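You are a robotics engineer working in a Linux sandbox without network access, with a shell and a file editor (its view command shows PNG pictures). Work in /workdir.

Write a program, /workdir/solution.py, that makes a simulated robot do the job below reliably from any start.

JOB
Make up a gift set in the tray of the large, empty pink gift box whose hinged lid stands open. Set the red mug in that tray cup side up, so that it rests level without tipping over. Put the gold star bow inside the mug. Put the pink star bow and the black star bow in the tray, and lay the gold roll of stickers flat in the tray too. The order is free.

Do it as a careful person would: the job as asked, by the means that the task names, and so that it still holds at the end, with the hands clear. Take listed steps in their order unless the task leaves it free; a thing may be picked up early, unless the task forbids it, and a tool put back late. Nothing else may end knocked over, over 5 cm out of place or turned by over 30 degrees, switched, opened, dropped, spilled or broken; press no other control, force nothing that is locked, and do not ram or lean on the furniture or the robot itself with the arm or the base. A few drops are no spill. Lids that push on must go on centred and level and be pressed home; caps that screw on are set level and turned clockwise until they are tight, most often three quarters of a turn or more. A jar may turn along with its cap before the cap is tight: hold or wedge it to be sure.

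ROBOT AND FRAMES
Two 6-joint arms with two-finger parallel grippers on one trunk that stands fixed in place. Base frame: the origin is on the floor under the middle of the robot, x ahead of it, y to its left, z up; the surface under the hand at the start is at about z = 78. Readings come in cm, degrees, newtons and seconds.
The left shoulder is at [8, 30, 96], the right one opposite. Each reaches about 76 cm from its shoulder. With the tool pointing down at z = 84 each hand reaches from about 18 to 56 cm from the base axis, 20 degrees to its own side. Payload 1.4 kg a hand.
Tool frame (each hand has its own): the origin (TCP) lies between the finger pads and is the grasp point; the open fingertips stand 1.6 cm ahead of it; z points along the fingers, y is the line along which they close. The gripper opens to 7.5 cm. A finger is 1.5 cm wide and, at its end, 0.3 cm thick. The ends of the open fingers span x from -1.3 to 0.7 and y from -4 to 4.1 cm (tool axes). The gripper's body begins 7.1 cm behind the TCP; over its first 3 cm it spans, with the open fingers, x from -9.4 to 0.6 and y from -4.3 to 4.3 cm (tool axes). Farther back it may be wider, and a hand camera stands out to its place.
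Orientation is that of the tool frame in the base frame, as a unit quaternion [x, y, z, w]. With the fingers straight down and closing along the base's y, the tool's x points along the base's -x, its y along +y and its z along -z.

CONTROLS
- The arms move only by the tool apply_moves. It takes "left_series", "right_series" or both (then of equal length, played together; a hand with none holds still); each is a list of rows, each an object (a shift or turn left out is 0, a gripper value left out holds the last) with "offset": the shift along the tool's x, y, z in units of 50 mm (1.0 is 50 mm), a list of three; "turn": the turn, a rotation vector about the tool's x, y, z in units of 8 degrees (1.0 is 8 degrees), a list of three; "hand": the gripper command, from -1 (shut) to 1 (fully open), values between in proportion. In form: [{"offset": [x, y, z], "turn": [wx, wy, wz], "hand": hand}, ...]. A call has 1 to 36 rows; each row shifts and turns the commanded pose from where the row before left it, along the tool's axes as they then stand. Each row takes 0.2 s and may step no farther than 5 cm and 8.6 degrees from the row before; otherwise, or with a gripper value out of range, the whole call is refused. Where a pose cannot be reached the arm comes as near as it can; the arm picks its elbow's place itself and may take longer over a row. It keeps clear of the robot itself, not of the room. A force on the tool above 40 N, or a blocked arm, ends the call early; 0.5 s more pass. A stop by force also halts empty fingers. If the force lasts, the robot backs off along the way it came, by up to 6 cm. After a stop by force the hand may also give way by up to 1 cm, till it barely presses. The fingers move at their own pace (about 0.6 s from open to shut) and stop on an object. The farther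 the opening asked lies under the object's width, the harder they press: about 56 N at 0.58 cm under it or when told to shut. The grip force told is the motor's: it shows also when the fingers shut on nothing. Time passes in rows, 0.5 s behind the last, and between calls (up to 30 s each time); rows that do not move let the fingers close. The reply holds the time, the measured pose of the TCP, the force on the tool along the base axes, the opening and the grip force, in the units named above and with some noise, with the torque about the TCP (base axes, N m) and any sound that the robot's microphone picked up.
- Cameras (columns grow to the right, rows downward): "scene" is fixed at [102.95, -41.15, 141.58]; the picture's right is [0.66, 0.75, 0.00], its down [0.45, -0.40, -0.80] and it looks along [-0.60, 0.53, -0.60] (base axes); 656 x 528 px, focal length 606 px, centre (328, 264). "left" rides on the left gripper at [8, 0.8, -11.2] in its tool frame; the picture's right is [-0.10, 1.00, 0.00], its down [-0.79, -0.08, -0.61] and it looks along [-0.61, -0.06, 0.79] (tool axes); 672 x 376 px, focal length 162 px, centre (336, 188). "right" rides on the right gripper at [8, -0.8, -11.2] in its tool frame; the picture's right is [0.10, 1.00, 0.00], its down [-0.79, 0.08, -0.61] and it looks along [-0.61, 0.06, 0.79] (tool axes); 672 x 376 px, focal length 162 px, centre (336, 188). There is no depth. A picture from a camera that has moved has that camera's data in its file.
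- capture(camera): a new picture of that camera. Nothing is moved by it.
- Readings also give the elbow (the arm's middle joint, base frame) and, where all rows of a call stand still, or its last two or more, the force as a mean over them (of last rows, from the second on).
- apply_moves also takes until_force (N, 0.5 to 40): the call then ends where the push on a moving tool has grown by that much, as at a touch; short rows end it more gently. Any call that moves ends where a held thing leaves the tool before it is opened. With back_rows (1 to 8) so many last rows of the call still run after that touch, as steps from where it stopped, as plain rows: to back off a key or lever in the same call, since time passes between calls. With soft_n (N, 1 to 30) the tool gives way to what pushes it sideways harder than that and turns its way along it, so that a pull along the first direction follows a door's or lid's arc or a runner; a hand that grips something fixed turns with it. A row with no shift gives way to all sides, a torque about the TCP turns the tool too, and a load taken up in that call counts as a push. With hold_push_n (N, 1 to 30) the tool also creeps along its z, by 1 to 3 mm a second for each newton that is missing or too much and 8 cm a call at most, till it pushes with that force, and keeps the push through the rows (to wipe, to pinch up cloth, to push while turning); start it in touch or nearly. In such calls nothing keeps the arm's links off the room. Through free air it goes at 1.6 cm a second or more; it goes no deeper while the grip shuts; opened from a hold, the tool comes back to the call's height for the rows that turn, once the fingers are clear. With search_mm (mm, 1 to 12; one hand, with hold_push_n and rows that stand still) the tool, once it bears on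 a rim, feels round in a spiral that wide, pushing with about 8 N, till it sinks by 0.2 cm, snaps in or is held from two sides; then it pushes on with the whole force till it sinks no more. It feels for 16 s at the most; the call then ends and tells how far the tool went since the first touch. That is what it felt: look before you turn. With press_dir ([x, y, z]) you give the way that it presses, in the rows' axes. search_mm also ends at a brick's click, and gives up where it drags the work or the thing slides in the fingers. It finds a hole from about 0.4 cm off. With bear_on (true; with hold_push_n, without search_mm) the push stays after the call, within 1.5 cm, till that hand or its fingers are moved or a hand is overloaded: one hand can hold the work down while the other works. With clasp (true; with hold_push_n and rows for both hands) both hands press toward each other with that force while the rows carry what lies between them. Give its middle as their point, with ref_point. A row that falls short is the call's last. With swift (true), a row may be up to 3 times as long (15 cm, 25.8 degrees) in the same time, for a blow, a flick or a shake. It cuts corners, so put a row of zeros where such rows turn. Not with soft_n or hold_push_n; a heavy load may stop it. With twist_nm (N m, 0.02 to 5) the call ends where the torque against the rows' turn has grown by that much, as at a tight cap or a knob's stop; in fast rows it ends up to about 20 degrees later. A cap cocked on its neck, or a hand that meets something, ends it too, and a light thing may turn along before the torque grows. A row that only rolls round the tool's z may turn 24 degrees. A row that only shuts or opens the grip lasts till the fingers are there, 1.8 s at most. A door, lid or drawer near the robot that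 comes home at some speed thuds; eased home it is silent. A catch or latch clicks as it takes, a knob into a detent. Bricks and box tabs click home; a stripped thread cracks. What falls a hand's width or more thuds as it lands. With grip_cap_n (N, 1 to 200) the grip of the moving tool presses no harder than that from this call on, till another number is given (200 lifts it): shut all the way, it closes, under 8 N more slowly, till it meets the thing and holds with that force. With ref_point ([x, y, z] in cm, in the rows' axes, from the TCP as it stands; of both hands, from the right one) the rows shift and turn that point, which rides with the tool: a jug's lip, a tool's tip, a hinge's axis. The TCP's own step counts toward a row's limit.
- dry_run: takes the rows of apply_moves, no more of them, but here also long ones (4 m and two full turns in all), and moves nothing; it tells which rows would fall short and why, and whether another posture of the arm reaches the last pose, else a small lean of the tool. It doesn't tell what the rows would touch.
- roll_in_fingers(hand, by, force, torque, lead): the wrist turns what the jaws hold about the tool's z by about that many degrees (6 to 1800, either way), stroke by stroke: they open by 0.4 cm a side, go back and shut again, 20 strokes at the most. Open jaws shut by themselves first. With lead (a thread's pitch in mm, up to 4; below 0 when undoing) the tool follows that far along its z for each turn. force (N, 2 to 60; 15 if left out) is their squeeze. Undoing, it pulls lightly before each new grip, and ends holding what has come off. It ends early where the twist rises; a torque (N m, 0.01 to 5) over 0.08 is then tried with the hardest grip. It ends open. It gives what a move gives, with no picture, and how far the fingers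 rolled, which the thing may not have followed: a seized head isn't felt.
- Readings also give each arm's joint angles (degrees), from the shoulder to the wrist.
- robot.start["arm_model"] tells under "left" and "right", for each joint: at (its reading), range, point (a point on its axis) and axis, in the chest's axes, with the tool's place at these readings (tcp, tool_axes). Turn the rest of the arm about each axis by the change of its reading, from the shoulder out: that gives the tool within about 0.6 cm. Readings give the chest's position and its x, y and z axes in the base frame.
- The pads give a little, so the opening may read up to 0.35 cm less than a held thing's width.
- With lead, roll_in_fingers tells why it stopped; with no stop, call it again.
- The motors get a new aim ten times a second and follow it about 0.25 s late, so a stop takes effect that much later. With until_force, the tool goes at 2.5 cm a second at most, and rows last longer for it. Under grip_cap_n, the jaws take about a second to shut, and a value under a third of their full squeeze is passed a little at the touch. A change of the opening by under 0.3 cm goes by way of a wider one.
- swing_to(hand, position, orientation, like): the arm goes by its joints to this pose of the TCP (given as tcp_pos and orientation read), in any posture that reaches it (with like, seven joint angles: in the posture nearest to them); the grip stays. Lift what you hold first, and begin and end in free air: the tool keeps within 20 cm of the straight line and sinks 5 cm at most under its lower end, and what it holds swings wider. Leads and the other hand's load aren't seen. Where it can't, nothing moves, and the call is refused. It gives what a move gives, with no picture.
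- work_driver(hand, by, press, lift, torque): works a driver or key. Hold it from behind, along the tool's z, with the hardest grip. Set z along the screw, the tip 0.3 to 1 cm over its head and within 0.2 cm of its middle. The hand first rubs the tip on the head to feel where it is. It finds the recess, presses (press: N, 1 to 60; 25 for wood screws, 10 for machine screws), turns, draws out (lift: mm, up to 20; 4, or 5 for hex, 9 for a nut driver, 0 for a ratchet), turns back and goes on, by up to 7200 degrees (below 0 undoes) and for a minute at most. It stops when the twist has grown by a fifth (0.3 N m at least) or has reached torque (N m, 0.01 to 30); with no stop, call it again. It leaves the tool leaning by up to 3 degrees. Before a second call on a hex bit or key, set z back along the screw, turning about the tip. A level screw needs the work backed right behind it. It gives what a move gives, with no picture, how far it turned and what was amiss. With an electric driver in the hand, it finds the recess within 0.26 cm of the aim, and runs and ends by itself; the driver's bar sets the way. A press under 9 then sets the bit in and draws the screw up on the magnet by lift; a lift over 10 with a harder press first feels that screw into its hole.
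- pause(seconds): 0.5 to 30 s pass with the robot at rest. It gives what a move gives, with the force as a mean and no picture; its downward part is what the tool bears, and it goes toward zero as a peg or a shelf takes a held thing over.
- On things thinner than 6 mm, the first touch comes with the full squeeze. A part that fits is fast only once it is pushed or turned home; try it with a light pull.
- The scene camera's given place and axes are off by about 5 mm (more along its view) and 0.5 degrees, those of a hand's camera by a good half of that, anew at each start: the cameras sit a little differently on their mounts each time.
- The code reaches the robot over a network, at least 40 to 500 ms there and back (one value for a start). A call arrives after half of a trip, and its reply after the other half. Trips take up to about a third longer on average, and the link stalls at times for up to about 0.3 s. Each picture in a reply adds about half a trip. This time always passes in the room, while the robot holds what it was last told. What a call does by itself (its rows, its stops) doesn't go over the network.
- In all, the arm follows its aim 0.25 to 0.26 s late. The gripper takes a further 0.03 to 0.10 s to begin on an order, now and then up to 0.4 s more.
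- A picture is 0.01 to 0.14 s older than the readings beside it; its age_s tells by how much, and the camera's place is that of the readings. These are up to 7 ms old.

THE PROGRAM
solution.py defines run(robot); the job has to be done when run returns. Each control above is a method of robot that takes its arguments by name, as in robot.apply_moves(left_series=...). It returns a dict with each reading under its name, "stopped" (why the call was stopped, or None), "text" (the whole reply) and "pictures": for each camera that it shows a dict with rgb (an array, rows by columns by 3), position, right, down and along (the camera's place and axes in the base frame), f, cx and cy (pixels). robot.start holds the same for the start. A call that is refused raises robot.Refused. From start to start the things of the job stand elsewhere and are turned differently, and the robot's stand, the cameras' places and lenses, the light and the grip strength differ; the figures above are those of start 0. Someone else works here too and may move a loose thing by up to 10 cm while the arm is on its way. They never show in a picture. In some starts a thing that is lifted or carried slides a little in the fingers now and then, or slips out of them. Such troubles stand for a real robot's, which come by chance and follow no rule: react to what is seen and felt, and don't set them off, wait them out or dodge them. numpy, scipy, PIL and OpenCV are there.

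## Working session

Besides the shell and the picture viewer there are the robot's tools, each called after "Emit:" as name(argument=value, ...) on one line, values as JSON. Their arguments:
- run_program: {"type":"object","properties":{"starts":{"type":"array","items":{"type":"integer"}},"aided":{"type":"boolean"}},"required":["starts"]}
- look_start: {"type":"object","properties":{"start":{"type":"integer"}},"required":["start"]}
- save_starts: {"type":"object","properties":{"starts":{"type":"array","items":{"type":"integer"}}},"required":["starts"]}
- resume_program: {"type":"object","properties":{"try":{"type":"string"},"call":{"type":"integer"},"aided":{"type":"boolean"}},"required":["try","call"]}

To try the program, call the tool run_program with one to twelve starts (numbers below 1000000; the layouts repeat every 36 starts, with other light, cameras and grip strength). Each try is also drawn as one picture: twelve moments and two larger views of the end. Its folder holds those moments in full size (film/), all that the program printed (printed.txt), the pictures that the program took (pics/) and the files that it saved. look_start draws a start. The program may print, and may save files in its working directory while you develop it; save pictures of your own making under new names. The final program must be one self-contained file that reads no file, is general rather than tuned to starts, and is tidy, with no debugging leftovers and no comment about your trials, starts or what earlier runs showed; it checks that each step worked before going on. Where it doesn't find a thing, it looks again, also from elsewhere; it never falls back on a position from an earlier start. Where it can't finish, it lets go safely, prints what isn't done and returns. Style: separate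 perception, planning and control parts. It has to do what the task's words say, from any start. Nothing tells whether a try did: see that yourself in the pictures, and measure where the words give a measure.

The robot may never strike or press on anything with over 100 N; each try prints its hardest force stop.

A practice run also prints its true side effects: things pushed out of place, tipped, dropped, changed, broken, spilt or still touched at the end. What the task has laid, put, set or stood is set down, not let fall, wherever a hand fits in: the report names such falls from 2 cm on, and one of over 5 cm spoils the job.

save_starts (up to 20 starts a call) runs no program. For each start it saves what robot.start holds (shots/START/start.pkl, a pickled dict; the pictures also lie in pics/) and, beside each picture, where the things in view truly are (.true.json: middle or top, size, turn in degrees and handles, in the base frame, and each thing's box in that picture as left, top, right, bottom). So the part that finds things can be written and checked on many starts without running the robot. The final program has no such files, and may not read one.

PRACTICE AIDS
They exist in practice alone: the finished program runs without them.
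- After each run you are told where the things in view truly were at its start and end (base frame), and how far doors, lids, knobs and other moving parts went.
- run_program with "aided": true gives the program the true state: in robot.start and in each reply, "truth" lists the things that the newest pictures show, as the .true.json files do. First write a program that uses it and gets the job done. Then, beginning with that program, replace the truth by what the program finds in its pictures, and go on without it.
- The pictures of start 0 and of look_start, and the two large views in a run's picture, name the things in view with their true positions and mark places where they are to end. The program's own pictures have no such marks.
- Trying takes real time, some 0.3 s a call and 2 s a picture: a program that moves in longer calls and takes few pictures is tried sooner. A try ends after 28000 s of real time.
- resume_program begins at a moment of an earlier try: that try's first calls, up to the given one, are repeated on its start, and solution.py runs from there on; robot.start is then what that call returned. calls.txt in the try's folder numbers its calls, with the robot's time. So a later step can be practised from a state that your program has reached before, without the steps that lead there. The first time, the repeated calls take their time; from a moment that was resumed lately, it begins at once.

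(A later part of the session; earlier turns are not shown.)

```bash
cd /workdir && cat src/p3_planning.py
```

```text
# ======================================================================================
# Planning
# ======================================================================================

@dataclass(frozen=True)
class Handling:
    """How the fingers take a thing."""
    tip_height: float   # of the fingertips over the thing's foot
    approach: float     # opening on the way down
    widths: tuple       # openings that tell that it is held
    release: float      # opening to let go
    force: float
    slant: float        # how far off level it may be set down


HANDLING = {
    MUG: Handling(7.0, 3.2, (0.15, 1.8), 2.4, 200.0, 0.0),
    ROLL: Handling(0.9, FULL_OPENING, (5.7, 6.8), FULL_OPENING, 30.0, 15.0),
    **{bow: Handling(0.4, FULL_OPENING, (4.2, 5.5), 6.0, 25.0, 30.0) for bow in BOWS},
}
FINGERTIPS = np.array([[-0.9, 0.0, 1.6], [0.6, 0.0, 1.6]])
TILTS = np.array([-15.0, 0, 10, 20, 25, 30, 35, 40, 45, 50, 55, 60, 65, 70, 75])
YAWS = np.array([-90.0, -60, -40, -20, 0, 20, 40, 60, 90])
TRAVEL_Z = 91.5
STOP_COST = 1.5
ROOMY = 8.0
# Heights over the tray's floor at which a small thing may be let go where the hand cannot get lower, and their costs.
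DROPS, DROP_COSTS = (0.0, 1.0, 1.65, 3.0), (0.0, 0.9, 2.2, 16.0)


@dataclass
class Grip:
    """A thing in the fingers."""
    name: str
    side: str
    pose: Pose   # of the thing, in the tool frame
    rim: int     # which side of the mug is pinched

    def spheres(self):
        kind = KINDS[self.name]
        rings = [at_height((kind.radius - 0.9) * RIM[::9], z) for z in np.arange(0.9, kind.height, 3.8)]
        return np.column_stack([self.pose.outward(np.vstack(rings)), np.full(8 * len(rings), 0.9)])


@dataclass
class Move:
    """One hand takes one thing to a place in the tray, on the table or over the mug."""
    name: str
    side: str
    axes: np.ndarray   # of the tool as it takes the thing
    rim: int
    goal: str
    wish: Pose         # of the thing as it is set down
    cost: float


# ---- Room and reach ------------------------------------------------------------------

def room(world, points, ignore=()):
    """The distance from points to the nearest thing, wall or part of the robot's stand, up to ROOMY."""
    posts = POSTS + [(pose.p, KINDS[name].radius, pose.p[2] + KINDS[name].height)
                     for name, pose in world.things.items() if name not in ignore]
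    if MUG in world.things and "handle" not in ignore:
        bearings = world.handle_bearings()
        bearings = bearings[np.unique(np.linspace(0, len(bearings) - 1, 8).astype(int))]
        on_handle = world.things[MUG].outward(handle_points(bearings)[:, :4].reshape(-1, 3))
        posts += [(point, 0.6, point[2] + 0.6) for point in on_handle]
    flat = points.reshape(-1, 3)
    x, y, z = np.ascontiguousarray(flat.T, np.float32)
    distance = np.full(len(flat), ROOMY)

    def near(low, high):
        low, high = np.float32(low - ROOMY), np.float32(high + ROOMY)
        return np.flatnonzero((z < high[2]) & (x > low[0]) & (x < high[0]) & (y > low[1]) & (y < high[1]))

    for frame, half in world.slabs():
        extent = np.abs(frame.R) @ half
        index = near(frame.p - extent, frame.p + extent)
        distance[index] = np.minimum(distance[index], slab_distance(flat[index], frame, half))
    for foot, radius, top in posts:
        index = near(foot - radius, at_height(foot + radius, top))
        distance[index] = np.minimum(distance[index], post_distance(flat[index], foot, radius, top))
    return distance.reshape(points.shape[:-1])


def clearance(world, poses, spheres, ignore=()):
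    """The least gap round spheres that ride on the tool. The table counts for those behind the fingers."""
    centres = poses.outward(spheres[:, :3])
    gap = room(world, centres, ignore)
    gap = np.where(spheres[:, 2] < -5.0, np.minimum(gap, centres[..., 2] - TABLE_Z - 0.3), gap)
    return (gap - spheres[:, 3]).min(-1)


def gap_cost(gap):
    return np.where(gap < 0.1, np.inf, 3.0 * ramp(gap, 2.2, 0.4) ** 2 + 20.0 * ramp(gap, 0.5, 0.1))


def reach_cost(calibration, poses):
    joints, spare = inverse_kinematics(calibration.side, calibration.read(poses))
    margin = np.minimum(joints - JOINT_LOW, JOINT_HIGH - joints).min(-1)
    cost = 1.5 * ramp(spare, 3.2, 0.6) ** 2 + 5.0 * ramp(spare, 0.8, LEAST_SPARE) + ramp(margin, 10.0, 0.0) ** 2
    return np.where((spare < LEAST_SPARE) | (margin < 0.0), np.inf, cost)


# ---- Poses at a thing ----------------------------------------------------------------

def rim_sides(name):
    return np.array([1, -1] if name == MUG else [0])


def rim_depths():
    """For each of TILTS, how deep the fingers can straddle the mug's wall before the inner one meets the rim."""
    z = np.linspace(FINGER[0, 0], -4.0, 57)
    edges = np.vstack([np.column_stack([np.interp(-z, -FINGER[:, 0], FINGER[:, k]), 0 * z, z]) for k in (1, 2)])
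    ahead, _, height = np.moveaxis(tool_axes(0.0, TILTS) @ (edges - GRIP_POINT).T, 1, 0)
    return np.where(np.abs(ahead) > 2.6, height - height.min(1, keepdims=True), np.inf).min(1)


RIM_DEPTHS = rim_depths()


def tip_height(name, axes):
    """Of the fingertips over the foot of a thing that they hold."""
    if name != MUG:
        return HANDLING[name].tip_height
    tilt = np.degrees(np.arctan2(-axes[..., 2, 0], -axes[..., 2, 2]))
    return np.maximum(HANDLING[MUG].tip_height, KINDS[MUG].height - np.interp(tilt, TILTS, RIM_DEPTHS))


def grasp_pose(name, foot, axes, rim):
    """The tool with these axes about a thing that stands on `foot`; the mug is pinched at its rim."""
    beside = (KINDS[MUG].radius - MUG_WALL / 2) * np.asarray(rim)[..., None] * axes[..., 1]
    height = foot[..., 2] + tip_height(name, axes) - (axes[..., 2, :] @ FINGERTIPS.T).min(-1)
    return Pose(at_height(foot + beside - axes @ GRIP_POINT, height), axes)


def first_grip(name, side, tool, pose, rim):
    """The grip on a thing that stands at `pose`, once the pads have squared it between them."""
    held = Pose(tool.p, tool_axes(*tool_angles(tool.R)[:2])).inverse() @ pose
    held.p[1] = -rim * (KINDS[MUG].radius - MUG_WALL / 2)
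    return Grip(name, side, held, rim)


def setting_pose(world, grip, foot, axes):
    """The tool with about these axes where the held thing's foot is at `foot`, or as low as the ground allows."""
    kind = KINDS[grip.name]
    if grip.name == MUG:
        axes = levelled(axes, grip)
    lowest = (np.vstack([grip.pose.outward(kind.radius * RIM), FINGERTIPS]) @ axes[2]).min()
    height = max(foot[2] - axes[2] @ grip.pose.p, world.on_ground(foot)[2] - lowest)
    return Pose(at_height(foot - axes @ grip.pose.outward(UP * min(kind.height / 2, 1.5)), height), axes)


def levelled(axes, grip):
    """The nearest axes of the tool at which the held thing is upright."""
    up = axes @ grip.pose.R[:, 2]
    return from_vector(unit(np.cross(up, UP)) * np.degrees(np.arccos(np.clip(up[2], -1, 1)))) @ axes


def hover(name, pose):
    """Straight over a grasp, with the fingertips just clear of the thing's top."""
    return pose.shifted(UP * (KINDS[name].height - tip_height(name, pose.R) + 1.3))


def above(world, side, name, poses, feet):
    """Where the tool comes down from: high enough to look, and to lift a thing over the tray's wall.

    Near the end of the arm's reach, that is a little closer to the shoulder for small things.
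    """
    rise = np.where(world.in_tray(feet) & (feet[..., 2] < TABLE_Z + 2), BOX_HEIGHT + 1.8, 3.0)
    tops = Pose(at_height(poses.p, np.maximum(poses.p[..., 2] + rise, TRAVEL_Z)), poses.R)
    if name == MUG:
        return tops
    pull = np.clip(3.0 - inverse_kinematics(side, tops)[1], 0.0, 0.3 * (tops.p[..., 2] - poses.p[..., 2]))
    return tops.shifted(-pull[..., None] * heading(bearing(tops.p - SWING_AXIS[side])))


def rate_poses(world, calibration, name, feet, opening, ignore):
    """The cost of having the tool at a thing on each of `feet`, indexed [foot, yaw, tilt, rim side].

    The tool's yaw is counted from the arm's own bearing to the thing.
    """
    side, rims = calibration.side, rim_sides(name)
    cost = np.full((len(feet), len(YAWS), len(TILTS), len(rims)), np.inf)
    farthest = 52.0 + 26.0 * np.sin(np.radians(TILTS)) * np.cos(np.radians(YAWS[:, None])) + 3.0 * (name == MUG)
    index = np.nonzero((apart(feet, SWING_AXIS[side])[:, None, None, None] < farthest[..., None]) & (cost > 0))
    feet, yaw, tilt = feet[index[0]], YAWS[index[1]], TILTS[index[2]]
    poses = grasp_pose(name, feet, tool_axes(bearing(feet - SWING_AXIS[side]) + yaw, tilt), rims[index[3]])
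    total = ((tilt - 20) / 40) ** 2 + 0.6 * (yaw / 60) ** 2
    if name == MUG:
        total += np.where(world.in_tray(feet), 4.0, 1.5) * (np.maximum(2.2 - RIM_DEPTHS[index[2]], 0.0) / 1.1) ** 3
    total += np.maximum(reach_cost(calibration, poses), reach_cost(calibration, above(world, side, name, poses, feet)))
    alive = np.isfinite(total)
    total[alive] += gap_cost(clearance(world, poses[alive], gripper_spheres(opening), ignore))
    alive = np.isfinite(total) & ~world.in_tray(feet) & (feet[:, 2] < TABLE_Z + 2)
    if name != MUG and alive.any():
        swept = grid((-1.0, 0.5), np.linspace(-1, 1, 17) * (FULL_OPENING / 2 + 0.4), (1.4,))
        swept = swept[np.abs(swept[:, 1]) > KINDS[name].radius]
        total[alive] += 2.0 * world.clutter_at(poses[alive].outward(swept)).mean(-1)
    cost[index] = total
    return cost


def grasp_cost(world, calibration, name, pose):
    gap = clearance(world, pose, gripper_spheres(HANDLING[name].approach), (name,))
    return reach_cost(calibration, pose) + gap_cost(gap)


def option_axes(side, foot, yaw, tilt):
    """The tool's axes for indices of `rate_poses`."""
    return tool_axes(bearing(foot - SWING_AXIS[side]) + YAWS[yaw], TILTS[tilt])


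def slanted(name, held):
    """The costs of holding a thing at each tilt, if it need not stay quite level."""
    slant = np.abs(TILTS - TILTS[:, None]) / (HANDLING[name].slant + 1.0)
    return (held[:, :, None] + np.where(slant > 1, np.inf, slant ** 2)[..., None]).min(1)


def only(shape, *index):
    """Costs that allow just one choice."""
    costs = np.full(shape, np.inf)
    costs[index] = 0.0
    return costs


class Places:
    """The ways in which one hand can take a thing from each of several spots, or set it down there.

    Costs of its standing are indexed [spot, turn] and costs of its being held [turn, tilt, rim side];
    the turn of a held thing counts from the tool's yaw. Only the mug, with its handle, has more than one turn.
    """

    def __init__(self, world, calibration, name, spots, goal=None):
        self.name, self.side, self.spots = name, calibration.side, spots
        self.turns = np.arange(len(RIM) if name == MUG else 1)
        self.yaws = self.turn_of(bearing(spots - SWING_AXIS[self.side])[:, None] + YAWS)
        self.standing = np.zeros((len(spots), len(self.turns)))
        self.holding = np.zeros((len(self.turns), 1, len(rim_sides(name))))
        if goal is None:
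            self.cost = rate_poses(world, calibration, name, spots, HANDLING[name].approach, (name,))
            axes = tool_axes(bearing(spots[0] - SWING_AXIS[self.side]) + YAWS[:, None], TILTS)
            for missed in world.missed_axes(name):
                self.cost += 5.0 * ramp((axes * missed).sum((-2, -1)), 2.5, 3.0)[..., None]
            return
        ignore = (name, MUG, "handle") if MUG in (name, goal) else (name,)
        self.cost = rate_poses(world, calibration, name, spots, HANDLING[name].release, ignore)
        if goal != MUG:
            gap = room(world, spots + UP, ignore) - KINDS[name].radius
            drop = np.interp(spots[:, 2] - world.on_ground(spots)[:, 2], DROPS, DROP_COSTS)
            self.standing += (gap_cost(gap - 0.2) + drop)[:, None]
        if name == MUG:
            handles = bearing(RIM)[:, None] + world.handle_bearings()
            gaps = room(world, spots[:, None, None] + handle_points(bearing(RIM))[:, [2, 3, 5]], ignore).min(-1)
            self.standing += gap_cost(gaps[:, self.turn_of(handles)].min(-1) - 1.0)
            from_pinch = np.abs(wrap(handles[..., None] - 90.0 * rim_sides(name))).min(1)
            self.holding += np.where(from_pinch < 50.0, np.inf, 0.0)[:, None] if goal == TABLE else 0.0

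    def turn_of(self, degrees):
        return np.rint(np.asarray(degrees) * len(RIM) / 360.0).astype(int) % len(self.turns)

    def to_hand(self, standing):
        """The least costs of being held, given those of standing here."""
        turns = (self.turns + self.yaws[..., None]) % len(self.turns)
        ways = np.take_along_axis((standing + self.standing)[:, None], turns, 2)
        return (ways[..., None, None] + self.cost[:, :, None]).min((0, 1))

    def from_hand(self, held):
        """The least costs of standing here, given those of being held."""
        ways = held[(self.turns - self.yaws[..., None]) % len(self.turns)]
        return (ways + self.cost[:, :, None]).min((1, 3, 4)) + self.standing

    def hand_spheres(self, spot):
        """The room that the hand takes at these spots, in its best pose there."""
        yaw, tilt, rim = np.unravel_index(self.cost[spot].reshape(len(spot), -1).argmin(1), self.cost.shape[1:])
        feet, spheres = self.spots[spot], gripper_spheres(HANDLING[self.name].release)
        poses = grasp_pose(self.name, feet, option_axes(self.side, feet, yaw, tilt), rim_sides(self.name)[rim])
        return np.dstack([poses.outward(spheres[:, :3]), np.tile(spheres[:, 3], (len(spot), 1))])


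# ---- Choosing moves ------------------------------------------------------------------

def goal_spots(world, name, goal):
    """Places for a thing's foot: over the mug's mouth, on the tray's floor or on bare table."""
    radius = KINDS[name].radius
    if goal == MUG:
        return world.things[MUG].outward(UP * KINDS[MUG].height)[None]
    if goal == TRAY:
        limits = BOX_HALF - BOX_WALL - radius - 0.9
        spots = grid(*(np.linspace(-limit, limit, int(limit / 0.7) + 1) for limit in limits))
        spots = world.box.outward(at_height(spots, TRAY_FLOOR))
        far = np.min([apart(spots, axis) for axis in SWING_AXIS.values()], 0) > 57.0
        return np.vstack([spots] + [spots[far] + drop * UP for drop in DROPS[1:] if name != MUG])
    spots = at_height(grid(np.arange(24.0, 66.0, 3.0), np.arange(-51.0, 52.0, 3.0)), TABLE_Z)
    size = 2 * int((radius + 2.0) / CELL) + 1
    near = cv2.dilate(world.clutter, cv2.getStructuringElement(cv2.MORPH_ELLIPSE, (size, size)))
    free = (world.clutter_at(spots, near) < 0.3) & world.surely_table(spots) & ~world.in_tray(spots)
    return spots[free & (room(world, spots + UP, (name,)) > radius + 2.0)]


class Routes:
    """The best ways of bringing a thing to each spot where it may end.

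    A way is one move, or more with stops on the table, where the hand or the grip changes.
    """

    def __init__(self, world, calibrations, name, stop_cost):
        self.name, self.thing = name, world.things[name]
        self.goal = MUG if name == GOLD_BOW else TRAY
        spots, stops = goal_spots(world, name, self.goal), goal_spots(world, name, TABLE)
        self.picks = [Places(world, calibration, name, self.thing.p[None]) for calibration in calibrations]
        self.ends = [Places(world, calibration, name, spots, self.goal) for calibration in calibrations]
        start = only(self.picks[0].standing.shape, 0, self.picks[0].turn_of(bearing(self.thing.R[:, 0])))
        held = [slanted(name, pick.to_hand(start)) for pick in self.picks]
        totals = [self._arrive(self.ends, held).min(-1)]
        if len(stops) and totals[0].min() > 0.5 + stop_cost:
            self.halts = [Places(world, calibration, name, stops, TABLE) for calibration in calibrations]
            self.first_stop = self._arrive(self.halts, held).min(0)
            for _ in range(2):
                standing = self._arrive(self.halts, held).min(0) + stop_cost
                held = [slanted(name, halt.to_hand(standing) + halt.holding) for halt in self.halts]
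                totals.append(self._arrive(self.ends, held).min(-1))
        totals = np.vstack(totals)
        order = np.argsort(totals.min(0))[:300]
        self.index = order[np.isfinite(totals.min(0)[order])]
        self.spots, self.costs = spots[self.index], totals.min(0)[self.index]
        self.stops, self.hands = np.divmod(totals.argmin(0)[self.index], len(calibrations))

    @staticmethod
    def _arrive(places, held):
        return np.array([place.from_hand(costs) for place, costs in zip(places, held)])

    def hand_spheres(self):
        return np.array([end.hand_spheres(self.index) for end in self.ends])[self.hands, np.arange(len(self.index))]

    def first_move(self, choice):
        """The move that begins the way to one of the spots."""
        name, goal, places = self.name, self.goal, self.ends
        ahead = only(places[0].standing.shape, self.index[choice])
        for _ in range(self.stops[choice]):
            held = [slanted(name, place.to_hand(ahead)) + halt.holding for place, halt in zip(places, self.halts)]
            goal, places, ahead = TABLE, self.halts, self._arrive(self.halts, held).min(0)
        if goal == TABLE:
            ahead = only(ahead.shape, *np.unravel_index((self.first_stop + ahead).argmin(), ahead.shape))
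        spot, facing = np.unravel_index(ahead.argmin(), ahead.shape)
        now = self.picks[0].turn_of(bearing(self.thing.R[:, 0]))
        costs = np.array([pick.cost[0] + slanted(name, place.to_hand(ahead))[(now - pick.yaws[0]) % len(pick.turns)]
                          for pick, place in zip(self.picks, places)])
        hand, yaw, tilt, rim = np.unravel_index(costs.argmin(), costs.shape)
        side = self.picks[hand].side
        return Move(name, side, option_axes(side, self.thing.p, yaw, tilt), rim_sides(name)[rim], goal,
                    Pose(places[hand].spots[spot], turn(2, bearing(RIM[facing]))), self.costs[choice])


def share_tray(routes):
    """Gives each thing, in the order of their coming, a spot of its own; returns the move for the first."""
    chosen, totals = np.zeros((1, 0), int), np.zeros(1)
    for count, route in enumerate(routes):
        hands = route.hand_spheres()
        cost = totals[:, None] + route.costs + 0.05 * route.costs ** 2
        for k, other in enumerate(routes[:count]):
            kind, taken = KINDS[other.name], np.unique(chosen[:, k])
            crowding = np.zeros((len(other.spots), len(route.spots)))
            for index, foot in zip(taken, other.spots[taken]):
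                between = apart(foot, route.spots) - KINDS[route.name].radius - kind.radius - 0.5
                beside = post_distance(hands[..., :3], foot, kind.radius, TABLE_Z + TRAY_FLOOR + kind.height)
                crowding[index] = gap_cost(np.minimum(between, (beside - hands[..., 3]).min(1) - 0.3))
            cost += np.minimum(crowding, 60.0)[chosen[:, k]]
        best = np.argsort(cost, axis=None)[:20000]
        earlier, spot = np.unravel_index(best, cost.shape)
        chosen, totals = np.column_stack([chosen[earlier], spot]), cost.ravel()[best]
    return routes[0].first_move(chosen[0, 0])


def hemmed_in(world, calibrations, name):
    """Whether a thing would be much easier to take with the others gone."""
    foot, opening = world.things[name].p[None], HANDLING[name].approach
    now, alone = (min(rate_poses(world, calibration, name, foot, opening, ignore).min() for calibration in calibrations)
                  for ignore in ((name,), (*KINDS, "handle") if name != MUG else tuple(KINDS)))
    return now > alone + 2.0


def plan_move(world, calibrations):
    """The next move, with the things taken in their order as far as they can be moved well; or None."""
    names, routes = [name for name in world.undone() if name in world.things], []
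    for name in sorted(names, key=lambda name: hemmed_in(world, calibrations, name)):
        if name == GOLD_BOW and (routes or MUG not in world.things):
            continue
        route = Routes(world, calibrations, name, STOP_COST * 3 ** world.stops_made[name])
        if len(route.spots) and name == GOLD_BOW:
            return route.first_move(0)
        if len(route.spots):
            routes.append(route)
    return share_tray(routes) if routes else None


def plan_landing(world, calibration, grip, tool, goal, wish):
    """The foot's place and the tool's pose for setting down what is held, near the pose `wish`; or None."""
    name, spots = grip.name, goal_spots(world, grip.name, goal)
    if goal != MUG and wish is not None:
        spots = np.vstack([wish.p, spots])
    if not len(spots):
        return None
    places = Places(world, calibration, name, spots, goal)
    level = levelled(tool.R, grip)
    yaw, tilt, _ = tool_angles(level)
    facing = bearing(level @ grip.pose.R[:, 0]) - yaw + bearing(spots - SWING_AXIS[places.side])[:, None] + YAWS
    cost = np.take_along_axis(places.standing, places.turn_of(facing), 1)
    if wish is None:
        cost += 0.1 * apart(spots, tool.p)[:, None]
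    else:
        cost += 2.0 * length(spots - wish.p)[:, None]
        if name == MUG and goal == TABLE:
            cost += (wrap(facing - bearing(wish.R[:, 0])) / 15.0) ** 2
    tilts = slanted(name, only((1, len(TILTS), 1), 0, np.abs(TILTS - tilt).argmin()))[0, :, 0]
    cost = cost[..., None] + tilts + places.cost[..., list(rim_sides(name)).index(grip.rim)]
    spot, yaw, tilt = np.unravel_index(cost.argmin(), cost.shape)
    if not np.isfinite(cost[spot, yaw, tilt]):
        return None
    return spots[spot], setting_pose(world, grip, spots[spot], option_axes(places.side, spots[spot], yaw, tilt))


# ---- Ways through the air ------------------------------------------------------------

def plan_travel(world, calibration, start, goal, spheres):
    """A way from one raised pose to another that swings round the shoulder and rises as it must; or None."""
    axis = SWING_AXIS[calibration.side]
    ends = []
    for pose in (start, goal):
        swing, (yaw, tilt, bank) = bearing(pose.p - axis), tool_angles(pose.R)
        ends.append([swing, apart(pose.p, axis), pose.p[2], wrap(yaw - swing), tilt, bank])
    progress = np.linspace(0.0, 1.0, 61)
    best, best_cost = None, np.inf
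    for height, ease, pull in grid((0.0, 94.0, 97.0, 100.0), (0.1, 0.35), (0.0, 6.0, -6.0)):
        middle = np.minimum(ramp(progress, 0.0, ease), ramp(progress, 1.0, 1.0 - ease))
        along = ramp(progress, 0.1, 0.9) if height and ease < 0.2 else progress
        swing, radius, z, yaw, tilt, bank = (ends[0] + along[:, None] * np.subtract(ends[1], ends[0])).T
        z = z + middle * np.maximum(height - z, 0.0)
        radius = radius - pull * np.sin(np.pi * along)
        path = Pose(at_height(axis + radius[:, None] * heading(swing), z), tool_axes(swing + yaw, tilt, bank))
        inner = path[4:-4]
        cost = np.minimum(reach_cost(calibration, inner), 20.0).mean()
        gap = clearance(world, path, spheres, (world.held,))
        if gap.min() < min(0.5, gap[0] - 0.1, gap[-1] - 0.1):
            continue
        cost += 10.0 * (ramp(gap, 3.5, 0.0) ** 2).mean() + 0.02 * length(np.diff(path.p, axis=0)).sum()
        if cost < best_cost:
            best, best_cost = path, cost
    return best


def plan_journey(world, calibration, start, goal, spheres):
    """One free way to a raised pose, or two by way of a pose high in front of the shoulder; or none."""
    path = plan_travel(world, calibration, start, goal, spheres)
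    if path is not None:
        return [path]
    via = raised_pose(calibration.side, 0.0, 36.0, 0.0, tool_angles(start.R)[1]).shifted(4.0 * UP)
    paths = [plan_travel(world, calibration, *ends, spheres) for ends in ((start, via), (via, goal))]
    return [] if any(path is None for path in paths) else paths


def outward(side, swing):
    """A swing counted away from the robot's middle, as a bearing."""
    return swing if side == "left" else -swing


def raised_pose(side, swing, radius, yaw, tilt):
    """The hand well over all things, at a bearing and a distance from its shoulder."""
    return Pose(at_height(SWING_AXIS[side] + radius * heading(swing), 97.0), tool_axes(swing + yaw, tilt))


def plan_viewpoint(world, calibration, point, most_slant):
    """The cost and the pose of having the hand's camera look down on a point."""
    swing = bearing(point - SWING_AXIS[calibration.side])
    ahead, z, yaw, tilt = grid(np.arange(-24.0, 1.0, 2.0), np.arange(92.0, 117.0, 4.0), YAWS, TILTS).T
    axes = tool_axes(swing + yaw, tilt)
    places = point + ahead[:, None] * heading(swing) - axes @ calibration.mount.p
    poses = Pose(at_height(places, z), axes)
    eyes = poses @ calibration.mount
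    sight = point - eyes.p
    local = unit(np.einsum("nij,ni->nj", eyes.R, sight))
    slant = np.degrees(np.arctan2(length(sight[:, :2]), -sight[:, 2]))
    cost = (slant / 12) ** 2 + ((sight[:, 2] + 22.0) / 10) ** 2
    cost[(local[:, 1] > -0.2) | (local[:, 2] < 0.74) | (slant > most_slant)] = np.inf
    cost += reach_cost(calibration, poses) + 0.5 * (yaw / 60) ** 2
    alive = np.isfinite(cost)
    if alive.any():
        cost[alive] += gap_cost(clearance(world, poses[alive], gripper_spheres(FULL_OPENING)) - 2.0)
    return cost.min(), poses[cost.argmin()]
```

```bash
cd /workdir && cat src/p4_control.py src/p5_job.py
```

```text
# ======================================================================================
# Control
# ======================================================================================

ROW_SHIFT, ROW_TURN, ROWS_PER_CALL = 5.0, 8.0, 36   # the units and the limit of apply_moves
FREE_PACE, LADEN_PACE, FINE_PACE = 4.0, 2.5, 1.2    # cm a row
TURN_PACE = 6.5                                     # degrees a row
LEAST_LEVER = 7.0                                   # damps corrections that the joints have little lever for
MUG_SAG = 0.00062                                   # radians that a joint gives for each cm of the mug's lever


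class Setback(Exception):
    """A step did not go as planned."""


class Arm:
    """Moves one hand to true poses, as far as its calibration knows them."""

    def __init__(self, robot, side):
        self.robot, self.side = robot, side
        self._take(robot.start)
        self.aim = self.command = self.read   # the command is the aim, raised against the sag of a load
        self.adrift = False                   # whether the robot's own commanded pose may differ from ours
        self.clenched = self.bears_mug = False
        self.told_mount = self.read.inverse() @ camera_pose(robot.start["pictures"][side])
        self.calibration = Calibration(side, self.told_mount)
        self.mount_fitted = False
        self.bearing_looks = 0

    @property
    def pose(self):
        return self.calibration.true(self.read)

    def holds(self, name):
        low, high = HANDLING[name].widths
        return self.clenched and low < self.opening < high

    def view(self, picture=None):
        """What the hand's camera sees, with the gripper masked."""
        view = View(picture or self.robot.capture(camera=self.side)["pictures"][self.side])
        self.read = view.eye @ self.told_mount.inverse()
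        if not self.mount_fitted and self.opening > FULL_OPENING - 0.2:
            mount = fit_mount(view, self.read, self.opening)
            if mount is not None:
                self.calibration.mount, self.mount_fitted = mount, True
        view.eye = self.pose @ self.calibration.mount
        view.block_gripper(self.pose, self.opening, 2 if self.mount_fitted else 6)
        return view

    def follow(self, path, pace):
        """Runs along a dense path through free air."""
        if self.adrift:
            self._anchor()
        path = self.calibration.read(path)
        corners = [self.aim]
        for k in range(len(path.p)):
            if k == len(path.p) - 1 or self._steps(corners[-1], path[k + 1], pace) > 1:
                corners.append(path[k])
        self._run(corners[1:], pace)
        self._anchor()

    def go(self, target, pace=LADEN_PACE, slack=0.0):
        """Goes straight to a pose, unless it is within `slack` of it as seen from above."""
        if apart(target.p, self.pose.p) >= slack:
            self._run([self.calibration.read(target)], pace)

    def settle(self, target, tolerance=0.15):
        """Takes out what friction and sag leave between the hand and a pose close by."""
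        for _ in range(4):
            error = target.p - self.pose.p
            if length(error * (1.0, 1.0, 0.3)) < tolerance:
                return
            self._nudge(error * (1.0, 1.0, 0.7))

    def lower(self, target):
        """Goes down to a pose in short steps, stopping where it meets something; tells the height left."""
        friction = 0.7 + 0.02 * apart(target.p, SWING_AXIS[self.side]) + 0.5 * self.bears_mug
        for _ in range(20):
            error = target.p - self.pose.p
            if error[2] > -0.12 or self.read.p[2] - self.aim.p[2] > friction:
                break
            self._nudge(at_height(0.7 * error * (np.abs(error) > 0.08), 0.0), min(-error[2], 1.0))
        return self.pose.p[2] - target.p[2]

    def rest_mug(self):
        """Stops bearing the mug's weight, so that the ground takes it."""
        self.bears_mug = False
        self._run([Pose(at_height(self.aim.p, self.read.p[2] - 0.6), self.aim.R)], FINE_PACE / 2)

    def open(self, width):
        self.clenched = False
        self._call([{"hand": 2 * width / FULL_OPENING - 1}], grip_cap_n=200)

    def shut(self, force):
        self.clenched = True
        self._call([{"hand": -1.0}], grip_cap_n=force)
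        for _ in range(3):
            before = self.opening
            self._call([{}])
            if abs(self.opening - before) < 0.08:
                return

    def _nudge(self, shift, drop=0.0):
        """Shifts the aim by the three big joints alone, which does not stir up the wrist's friction, and lowers it."""
        joints = inverse_kinematics(self.side, self.aim)[0]
        axes = np.array([UP, *[heading(joints[0] + 90.0)] * 2])
        sweeps = np.cross(axes, self.aim.p - [SWING_AXIS[self.side], *arm_points(self.side, joints)[:2]])
        turns = np.linalg.solve(sweeps @ sweeps.T + LEAST_LEVER ** 2 * np.eye(3), sweeps @ shift)
        tipping = from_vector(np.degrees(turns @ axes))
        self._run([Pose(self.aim.p + turns @ sweeps - drop * UP, tipping @ self.aim.R)], FINE_PACE)

    @staticmethod
    def _steps(first, last, pace):
        return max(length(last.p - first.p) / pace, length(to_vector(first.R.T @ last.R)) / TURN_PACE)

    def _command_for(self, aim):
        """The pose to ask for: raised against the mug's weight, and within reach."""
        if self.bears_mug:
            levers = aim.p - arm_points(self.side, inverse_kinematics(self.side, aim)[0])[:3]
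            lifts = MUG_SAG * np.cross(levers, UP)
            aim = Pose(aim.p + np.cross(lifts, levers).sum(0), from_vector(np.degrees(lifts.sum(0))) @ aim.R)
        for _ in range(3):
            joints, spare = inverse_kinematics(self.side, aim)
            aim = aim.shifted(heading(joints[0]) * min(spare - LEAST_SPARE, 0.0))
        return aim

    def _anchor(self):
        """Makes the robot's commanded pose and ours the same again."""
        orientation = Rotation.from_matrix(self.command.R).as_quat().tolist()
        try:
            self._take(self.robot.swing_to(hand=self.side, position=self.command.p.tolist(),
                                           orientation=orientation, like=self.joints))
            self.adrift = False
        except self.robot.Refused:
            self.adrift = True

    def _run(self, aims, pace):
        rows, last = [], self.command
        for corner in map(self._command_for, aims):
            count = max(int(np.ceil(self._steps(last, corner, pace) - 0.05)), 1)
            shift, spin = (corner.p - last.p) / count, to_vector(last.R.T @ corner.R) / count
            for _ in range(count):
                rows.append({"offset": (shift @ last.R / ROW_SHIFT).tolist(), "turn": (spin / ROW_TURN).tolist()})
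                last = Pose(last.p + shift, last.R @ from_vector(spin))
        self.aim, self.command = aims[-1], last
        for first in range(0, len(rows), ROWS_PER_CALL):
            if not self._call(rows[first:first + ROWS_PER_CALL]):
                break

    def _call(self, rows, **options):
        """Sends rows; tells whether all were within reach."""
        try:
            reply = self.robot.apply_moves(**{f"{self.side}_series": rows}, **options)
            self._take(reply)
            trouble, short = reply["stopped"], any("out of reach" in key for key in reply)
        except self.robot.Refused as refusal:
            trouble, short = str(refusal), True
        if trouble or short:
            self.bears_mug &= self.holds(MUG)
            self.aim, self.command, self.adrift = self.read, self._command_for(self.read), True
        if trouble:
            raise Setback(f"the {self.side} arm was stopped: {trouble}")
        return not short

    def _take(self, reply):
        side = self.side
        self.read = Pose(np.array(reply[f"{side}_tcp_pos"], float),
                         Rotation.from_quat(reply[f"{side}_orientation"]).as_matrix())
        self.joints = list(reply[f"{side}_joint angles"])
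        self.opening = reply[f"{side}_grip_width"]


# ======================================================================================
# The job
# ======================================================================================

MOST_STEPS = 36
MOST_SEARCHES = 4
MOST_MISSES = 3
DEEP_PINCH = 0.53   # the opening from which the pads lie well along the curve of the mug's wall
PARKING_SWINGS = (45.0, 80.0)
LOOKOUTS = [(swing, radius) for radius in (30.0, 46.0) for swing in (-15.0, -55.0, 25.0)]


class Job:
    def __init__(self, robot):
        self.robot = robot
        self.world = World()
        self.arms = {side: Arm(robot, side) for side in SIDES}
        self.grip = None
        self.searches = 0

    def run(self):
        pictures = self.robot.start["pictures"]
        self.look_from_afar(pictures["scene"])
        for side, arm in self.arms.items():
            self.look(arm, pictures[side])
        for _ in range(MOST_STEPS):
            try:
                if not self.step():
                    break
            except Setback as setback:
                print("Setback:", setback)
                self.recover()
        for arm in self.arms.values():
            self.attempt(self.park, arm)
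        undone = self.world.undone()
        print("Not done: " + ", ".join(undone) if undone else "The gift set is made up.")

    def step(self):
        """Does the next thing that is due; tells whether there is any use in going on."""
        world = self.world
        if not world.undone():
            self.inspect()
            return bool(world.undone())
        if world.missing() and self.searches == 0:
            self.search()
        move = None
        if world.box is not None:
            for arm in self.arms.values():
                self.find_bearings(arm)
            move = plan_move(world, [arm.calibration for arm in self.arms.values()])
        if move is None:
            self.search()
            return self.searches <= MOST_SEARCHES
        arm = self.arms[move.side]
        self.make_way(arm)
        self.pick(arm, move)
        self.set_down(arm, move.goal, move.wish)
        self.look_from_afar()
        if move.goal == MUG:
            self.look_into_mug()
        return True

    @staticmethod
    def attempt(action, *arguments):
        """Tells whether an action that the job can do without went through."""
        try:
            action(*arguments)
        except Setback as setback:
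            print("Setback:", setback)
            return False
        return True

    # ---- Looking ---------------------------------------------------------------------

    def look_from_afar(self, picture=None):
        view = View(picture or self.robot.capture(camera="scene")["pictures"]["scene"])
        for side, arm in self.arms.items():
            view.block_arm(side, arm.pose, arm.opening)
        self.world.locate_box(view)
        if self.world.box is not None:
            self.world.observe(view, from_hand=False)

    def look(self, arm, picture=None):
        """Looks with a hand's camera; tells whether the box was seen where it is known to be."""
        world, view = self.world, arm.view(picture)
        if self.grip is not None:
            self.grip.pose = held_pose(view, self.grip.name, arm.pose, self.grip.pose)
        if world.box is None:
            world.locate_box(view)
        sure = world.box is not None and calibrate(view, world.box, arm.calibration, arm.read)
        if arm.calibration.known:
            world.observe(view, from_hand=True)
        return sure

    def find_bearings(self, arm):
        """Shows the box and the open fingers to the hand's camera until both have been fitted."""
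        toward = np.clip(bearing(self.world.box.p - SWING_AXIS[arm.side]), -35.0, 35.0)
        for swing, yaw in ((0.0, 0.0), (-20.0, 35.0), (20.0, -35.0))[arm.bearing_looks:]:
            if arm.calibration.known and arm.mount_fitted:
                return
            arm.bearing_looks += 1
            self.visit(arm, raised_pose(arm.side, toward + swing, 42.0, yaw, 35.0))

    def visit(self, arm, pose):
        """Looks from a pose, if the hand can get there."""
        self.make_way(arm)
        if pose is not None and self.attempt(self.travel, arm, pose):
            self.look(arm)

    def clear_view(self, swing):
        for arm in self.arms.values():
            self.attempt(self.park, arm, swing)
        self.look_from_afar()

    def search(self):
        """Looks for what is missing: from afar with the arms drawn aside, then all over with the hands."""
        self.searches += 1
        for swing in PARKING_SWINGS:
            self.clear_view(swing)
            if not self.world.missing():
                return
        if GOLD_BOW in self.world.missing():
            self.look_into_mug()
        for side, arm in self.arms.items():
            for swing, radius in LOOKOUTS:
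                if self.world.missing():
                    self.visit(arm, raised_pose(side, outward(side, swing), radius, 0.0, radius - 30.0))

    def look_at(self, point, most_slant):
        """Looks down on a point with the hand that gets the better view of it."""
        views = [plan_viewpoint(self.world, arm.calibration, point, most_slant) for arm in self.arms.values()]
        best = int(np.argmin([cost for cost, _ in views]))
        if np.isfinite(views[best][0]):
            self.visit(self.arms[SIDES[best]], views[best][1])

    def look_into_mug(self):
        if MUG in self.world.things and not self.world.bow_seen_in_mug:
            self.look_at(self.world.things[MUG].p + 2.0 * UP, 25.0)

    def inspect(self):
        """Checks that all is where it belongs, with the hands clear."""
        world = self.world
        self.look_into_mug()
        self.clear_view(PARKING_SWINGS[0])
        for name in list(world.unseen):
            if name in world.unseen and name in world.things:
                self.look_at(world.things[name].p, 50.0)

    # ---- Moving ----------------------------------------------------------------------

    def travel(self, arm, goal):
        spheres = gripper_spheres(arm.opening)
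        if self.grip is not None:
            spheres = np.vstack([spheres, self.grip.spheres()])
        paths = plan_journey(self.world, arm.calibration, arm.pose, goal, spheres)
        if not paths:
            raise Setback(f"no free way for the {arm.side} hand")
        for path in paths:
            arm.follow(path, FREE_PACE if self.grip is None else LADEN_PACE)

    def park(self, arm, swing=PARKING_SWINGS[0]):
        goal = raised_pose(arm.side, outward(arm.side, swing), 36.0, 0.0, 20.0)
        if length(goal.p - arm.pose.p) > 5.0:
            self.travel(arm, goal)

    def make_way(self, arm):
        for other in self.arms.values():
            if other is not arm:
                self.park(other)

    def pick(self, arm, move):
        world, name = self.world, move.name
        planned = world.things[name].p
        most_cost = 4.0 + grasp_cost(world, arm.calibration, name, grasp_pose(name, planned, move.axes, move.rim))

        def grasp():
            if name not in world.things or apart(world.things[name].p, planned) > SLACK:
                raise Setback(f"the {name} is not where it was")
            pose = grasp_pose(name, world.things[name].p, move.axes, move.rim)
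            if not grasp_cost(world, arm.calibration, name, pose) < most_cost:
                raise Setback(f"the {name} needs another grasp")
            return pose

        world.expect_miss(name, move.axes)
        arm.open(HANDLING[name].approach)
        self.travel(arm, above(world, arm.side, name, grasp(), planned))
        self.look(arm)
        top = above(world, arm.side, name, grasp(), planned)
        arm.go(top, slack=1.0)
        arm.go(hover(name, grasp()))
        for _ in range(3):
            self.look(arm)
            off = apart(grasp().p, arm.pose.p)
            arm.settle(hover(name, grasp()))
            if off < 0.7:
                break
        self.close_on(arm, name, grasp())
        self.grip, arm.bears_mug = first_grip(name, arm.side, arm.pose, world.take(name), move.rim), name == MUG
        arm.go(hover(name, Pose(arm.pose.p, move.axes)), FINE_PACE)
        arm.go(top)

    @staticmethod
    def close_on(arm, name, pose):
        """Lowers the fingers and shuts them. A pinch that only gets the edge of the mug's rim is made again, deeper."""
        for deeper in (0.0, 0.4, 0.8):
            if deeper:
                arm.open(HANDLING[name].approach)
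            if arm.lower(pose.shifted(-deeper * UP)) > 0.8 + deeper:
                raise Setback(f"the fingers met something over the {name}")
            arm.shut(HANDLING[name].force)
            if name != MUG or arm.opening > DEEP_PINCH:
                break
        if not arm.holds(name):
            raise Setback(f"the fingers did not get the {name}")

    def check_grip(self, arm):
        if not arm.holds(self.grip.name):
            raise Setback(f"the {self.grip.name} slipped out")

    def set_down(self, arm, goal, wish):
        world, grip, name = self.world, self.grip, self.grip.name

        def landing():
            self.check_grip(arm)
            if goal == MUG and MUG not in world.things:
                raise Setback(f"the {MUG} is not where it was")
            found = plan_landing(world, arm.calibration, grip, arm.pose, goal, wish)
            if found is None:
                raise Setback(f"no place for the {name}")
            return found

        def approach(spot, pose):
            self.travel(arm, above(world, arm.side, name, pose, spot))
            if not self.look(arm) and goal == TRAY:
                self.look_from_afar()
                self.look(arm)

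        if name == MUG:
            self.look(arm)
        spot, first = landing()
        approach(spot, first)
        wish = wish or Pose(spot, first.R @ grip.pose.R)
        spot, pose = landing()
        if apart(pose.p, first.p) > 2.0 or length(to_vector(pose.R.T @ first.R)) > 12.0:
            approach(spot, pose)
        top = above(world, arm.side, name, pose, spot)
        arm.go(top, slack=0.7)
        if goal == MUG:
            arm.go(pose.shifted(2.0 * UP))
            self.look(arm)
            spot = landing()[0]
        pose = setting_pose(world, grip, spot, pose.R)
        arm.go(pose.shifted(2.0 * UP))
        arm.settle(pose.shifted(2.0 * UP), 0.15 if goal == MUG else 0.25)
        self.check_grip(arm)
        if arm.lower(pose) > 1.5:
            raise Setback(f"the {name} met something on its way down")
        self.let_go(arm, goal)
        arm.go(top)
        self.look(arm)

    def let_go(self, arm, goal):
        if arm.bears_mug:
            arm.rest_mug()
        name, placed = self.grip.name, arm.pose @ self.grip.pose
        arm.open(HANDLING[name].release)
        self.grip = None
        self.world.put(name, placed, goal)
        arm.go(hover(name, arm.pose), FINE_PACE)

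    def recover(self):
        """Gets both hands empty and clear of things, and sees how things stand."""
        for arm in self.arms.values():
            if self.grip is not None and self.grip.side == arm.side:
                self.attempt(self.unload, arm)
            elif arm.clenched:
                self.attempt(arm.open, min(arm.opening + 2.0, FULL_OPENING))
            self.attempt(self.rise, arm)
        self.world.drop_phantoms(MOST_MISSES)
        self.look_from_afar()

    def rise(self, arm):
        if arm.pose.p[2] < TRAVEL_Z - 1.0:
            arm.go(Pose(at_height(arm.pose.p, TRAVEL_Z), arm.pose.R))

    def unload(self, arm):
        """Sets what is held on bare table or, failing that, down where the hand is."""
        self.attempt(self.rise, arm)
        if arm.holds(self.grip.name):
            self.attempt(self.set_down, arm, TABLE, None)
        if self.grip is not None and arm.holds(self.grip.name):
            foot = self.world.on_ground((arm.pose @ self.grip.pose).p)
            self.attempt(arm.lower, setting_pose(self.world, self.grip, foot, arm.pose.R))
            self.let_go(arm, TABLE)
        elif self.grip is not None:
            self.world.lose(self.grip.name, arm.pose.p)
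            self.grip, arm.bears_mug, self.searches = None, False, 0


def run(robot):
    Job(robot).run()
```

```bash
cd /workdir && cat src/dev.py
```

```text
# ---------------- development logging (not part of the final program) ----------------
import builtins, pickle, time, traceback
np.set_printoptions(suppress=True, linewidth=220, precision=2)
_log = None
_truth = {}
def log(*a): builtins.print(*a, file=_log, flush=True)
def print(*a): builtins.print(*a); log('PRINT', *a)
class _Robot:
    def __init__(s, r): s.r = r; s.start = r.start; s.Refused = r.Refused; s.n = 0; s.t = 0; s.truth = r.start.get('truth'); s.last = r.start
    def apply_moves(s, **k):
        s.n += 1; r = s.r.apply_moves(**k); s.t = r.get('t'); s.last = r; return r
    def pause(s, **k):
        s.n += 1; r = s.r.pause(**k); s.t = r.get('t'); s.last = r; return r
    def swing_to(s, **k):
        try: r = s.r.swing_to(**k)
        except s.Refused as e: s.n += 1; log(f'  [{s.n}] ANCHOR refused {e}'); raise
        s.n += 1; key = k['hand'] + '_tcp_pos'; d = np.subtract(r[key], s.last[key])
        if length(d) > 0.6 or r['stopped']: log(f'  [{s.n}] ANCHOR moved {d}', r['stopped'])
        s.t = r.get('t'); s.last = r; return r
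    def capture(s, **k):
        s.n += 1; r = s.r.capture(**k); s.truth = r.get('truth'); return r
    def __getattr__(s, k): return getattr(s.r, k)
def _wrap(cls, name, before=None, after=None):
    f = getattr(cls, name)
    def g(self, *a, **k):
        x = before(self, *a, **k) if before else None
        try: r = f(self, *a, **k)
        except Setback:
            if after and name == '_call': after(self, None, x, *a, **k)
            raise
        if after: after(self, r, x, *a, **k)
        return r
    setattr(cls, name, g)
def _called(arm, r, x, rows, **k):
    R = arm.robot.last; side = arm.side
    extra = [key for key in R if 'reach' in key or 'sound' in key or 'heard' in key]
    log(f"  [{arm.robot.n}] t{arm.robot.t} {side[0]} rows {len(rows)} at {arm.pose.p} {tool_angles(arm.pose.R).round()} lag {arm.read.p - x.p} {(inverse_kinematics(side, arm.read)[0] - inverse_kinematics(side, x)[0]).round(1)} F {np.round(R[side + '_ft_force'])} w {arm.opening} g {R[side + '_grasp_force']}", R['stopped'] or '', *[(e, R[e]) for e in extra])
def _ended(kind):
    def f(arm, r, n, target, *a, **k): log(f'  {kind} {arm.robot.n - n} err {target.p - arm.pose.p} rot {length(to_vector(target.R.T @ arm.pose.R)):.1f}')
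    return f
_wrap(Arm, 'settle', lambda arm, *a, **k: arm.robot.n, _ended('settled'))
_wrap(Arm, 'lower', lambda arm, *a, **k: arm.robot.n, _ended('lowered'))
_wrap(Arm, '_call', lambda arm, *a, **k: arm.aim, _called)
def _state(job): return pickle.dumps(dict(box=None if job.world.box is None else vars(job.world.box), things={k: vars(v) for k, v in job.world.things.items()},
    handle=job.world.handle, held=job.world.held, bow_let_go=job.world.bow_let_go, bow_seen=job.world.bow_seen_in_mug, clutter=(job.world.clutter*255).astype(np.uint8), grip=job.grip and vars(job.grip.pose),
    arms={s: dict(read=vars(a.read), opening=a.opening, told=vars(a.told_mount), mount=vars(a.calibration.mount), fitted=a.mount_fitted, twist=a.calibration.twist, shift=a.calibration.shift, known=a.calibration.known) for s, a in job.arms.items()}))
_states = []
def _looked(job, r, x, arm=None, *a, **k):
    side = arm.side if isinstance(arm, Arm) else 'scene'
    T = job.robot.truth
    _states.append((job.robot.n, side, x, _state(job), T)); pickle.dump(_states, open('states.pkl', 'wb'))
    W = job.world; o = f"LOOK [{job.robot.n}] {side} {r}"
    if side != 'scene': o += f" twist {arm.calibration.twist.round(1)} shift {arm.calibration.shift}"
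    if job.grip: o += f" grip {job.grip.pose.p} up {(arm.pose.R @ job.grip.pose.R[:, 2]) if side != 'scene' else ''}"
    o += ' | ' + ' '.join(f"{n[:6]}{p.p[:2].round(1)}" for n, p in W.things.items()) + f" h{len(W.handle_bearings())}"
    log(o)
    if T and W.box is not None:
        b = [t for t in T if t['name'] == 'large magnetic gift box']
        if b: _truth['box'] = Pose(at_height(np.array(b[0]['centre']), 78.0), turn(2, b[0]['yaw'] + 90))
        X = W.box @ _truth['box'].inverse() if 'box' in _truth else Pose(np.zeros(3), np.eye(3))
        o = '     truth'
        for t in T:
            if t['name'] in ('mug', 'star bow', 'seal sticker roll'):
                c = np.array(t['centre'], float)
                if t['name'] == 'mug': c -= 1.9 * heading(t['yaw'])
                c = X.outward(c); o += f" {t['name'][:4]}{c.round(1)}" + (f"tilt{t.get('tilt')}" if t.get('tilt') else '')
                if side != 'scene' and length(c - arm.pose.p) < 9: o += f"<tool {arm.pose.inward(c).round(1)}>"
        log(o)
_wrap(Job, 'look', lambda job, *a, **k: _state(job), _looked)
_wrap(Job, 'look_from_afar', lambda job, *a, **k: _state(job), _looked)
_wrap(Job, 'pick', lambda job, arm, m: log(f"PICK {m.name} {m.side} {tool_angles(m.axes).round()} rim {m.rim} -> {m.goal} {m.wish.p} cost {m.cost:.1f}"))
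_wrap(Job, 'set_down', lambda job, arm, goal, wish: log(f"SET {goal} {wish and wish.p}"))
_gim = gold_in_mug
def gold_in_mug(view, mug):
    g = _gim(view, mug)
    if g is not None: log('GOLD', g)
    return g
for _n in ('search', 'inspect', 'recover', 'look_into_mug'): _wrap(Job, _n, lambda job, _n=_n: log(_n.upper(), job.world.missing(), job.world.unseen))
_run = run
def run(robot):
    global _log
    _log = open('log.txt', 'w'); t0 = time.process_time()
    try: _run(_Robot(robot))
    except Exception:
        log(traceback.format_exc()); builtins.print(traceback.format_exc()[-600:])
    log('cpu', time.process_time() - t0)
```

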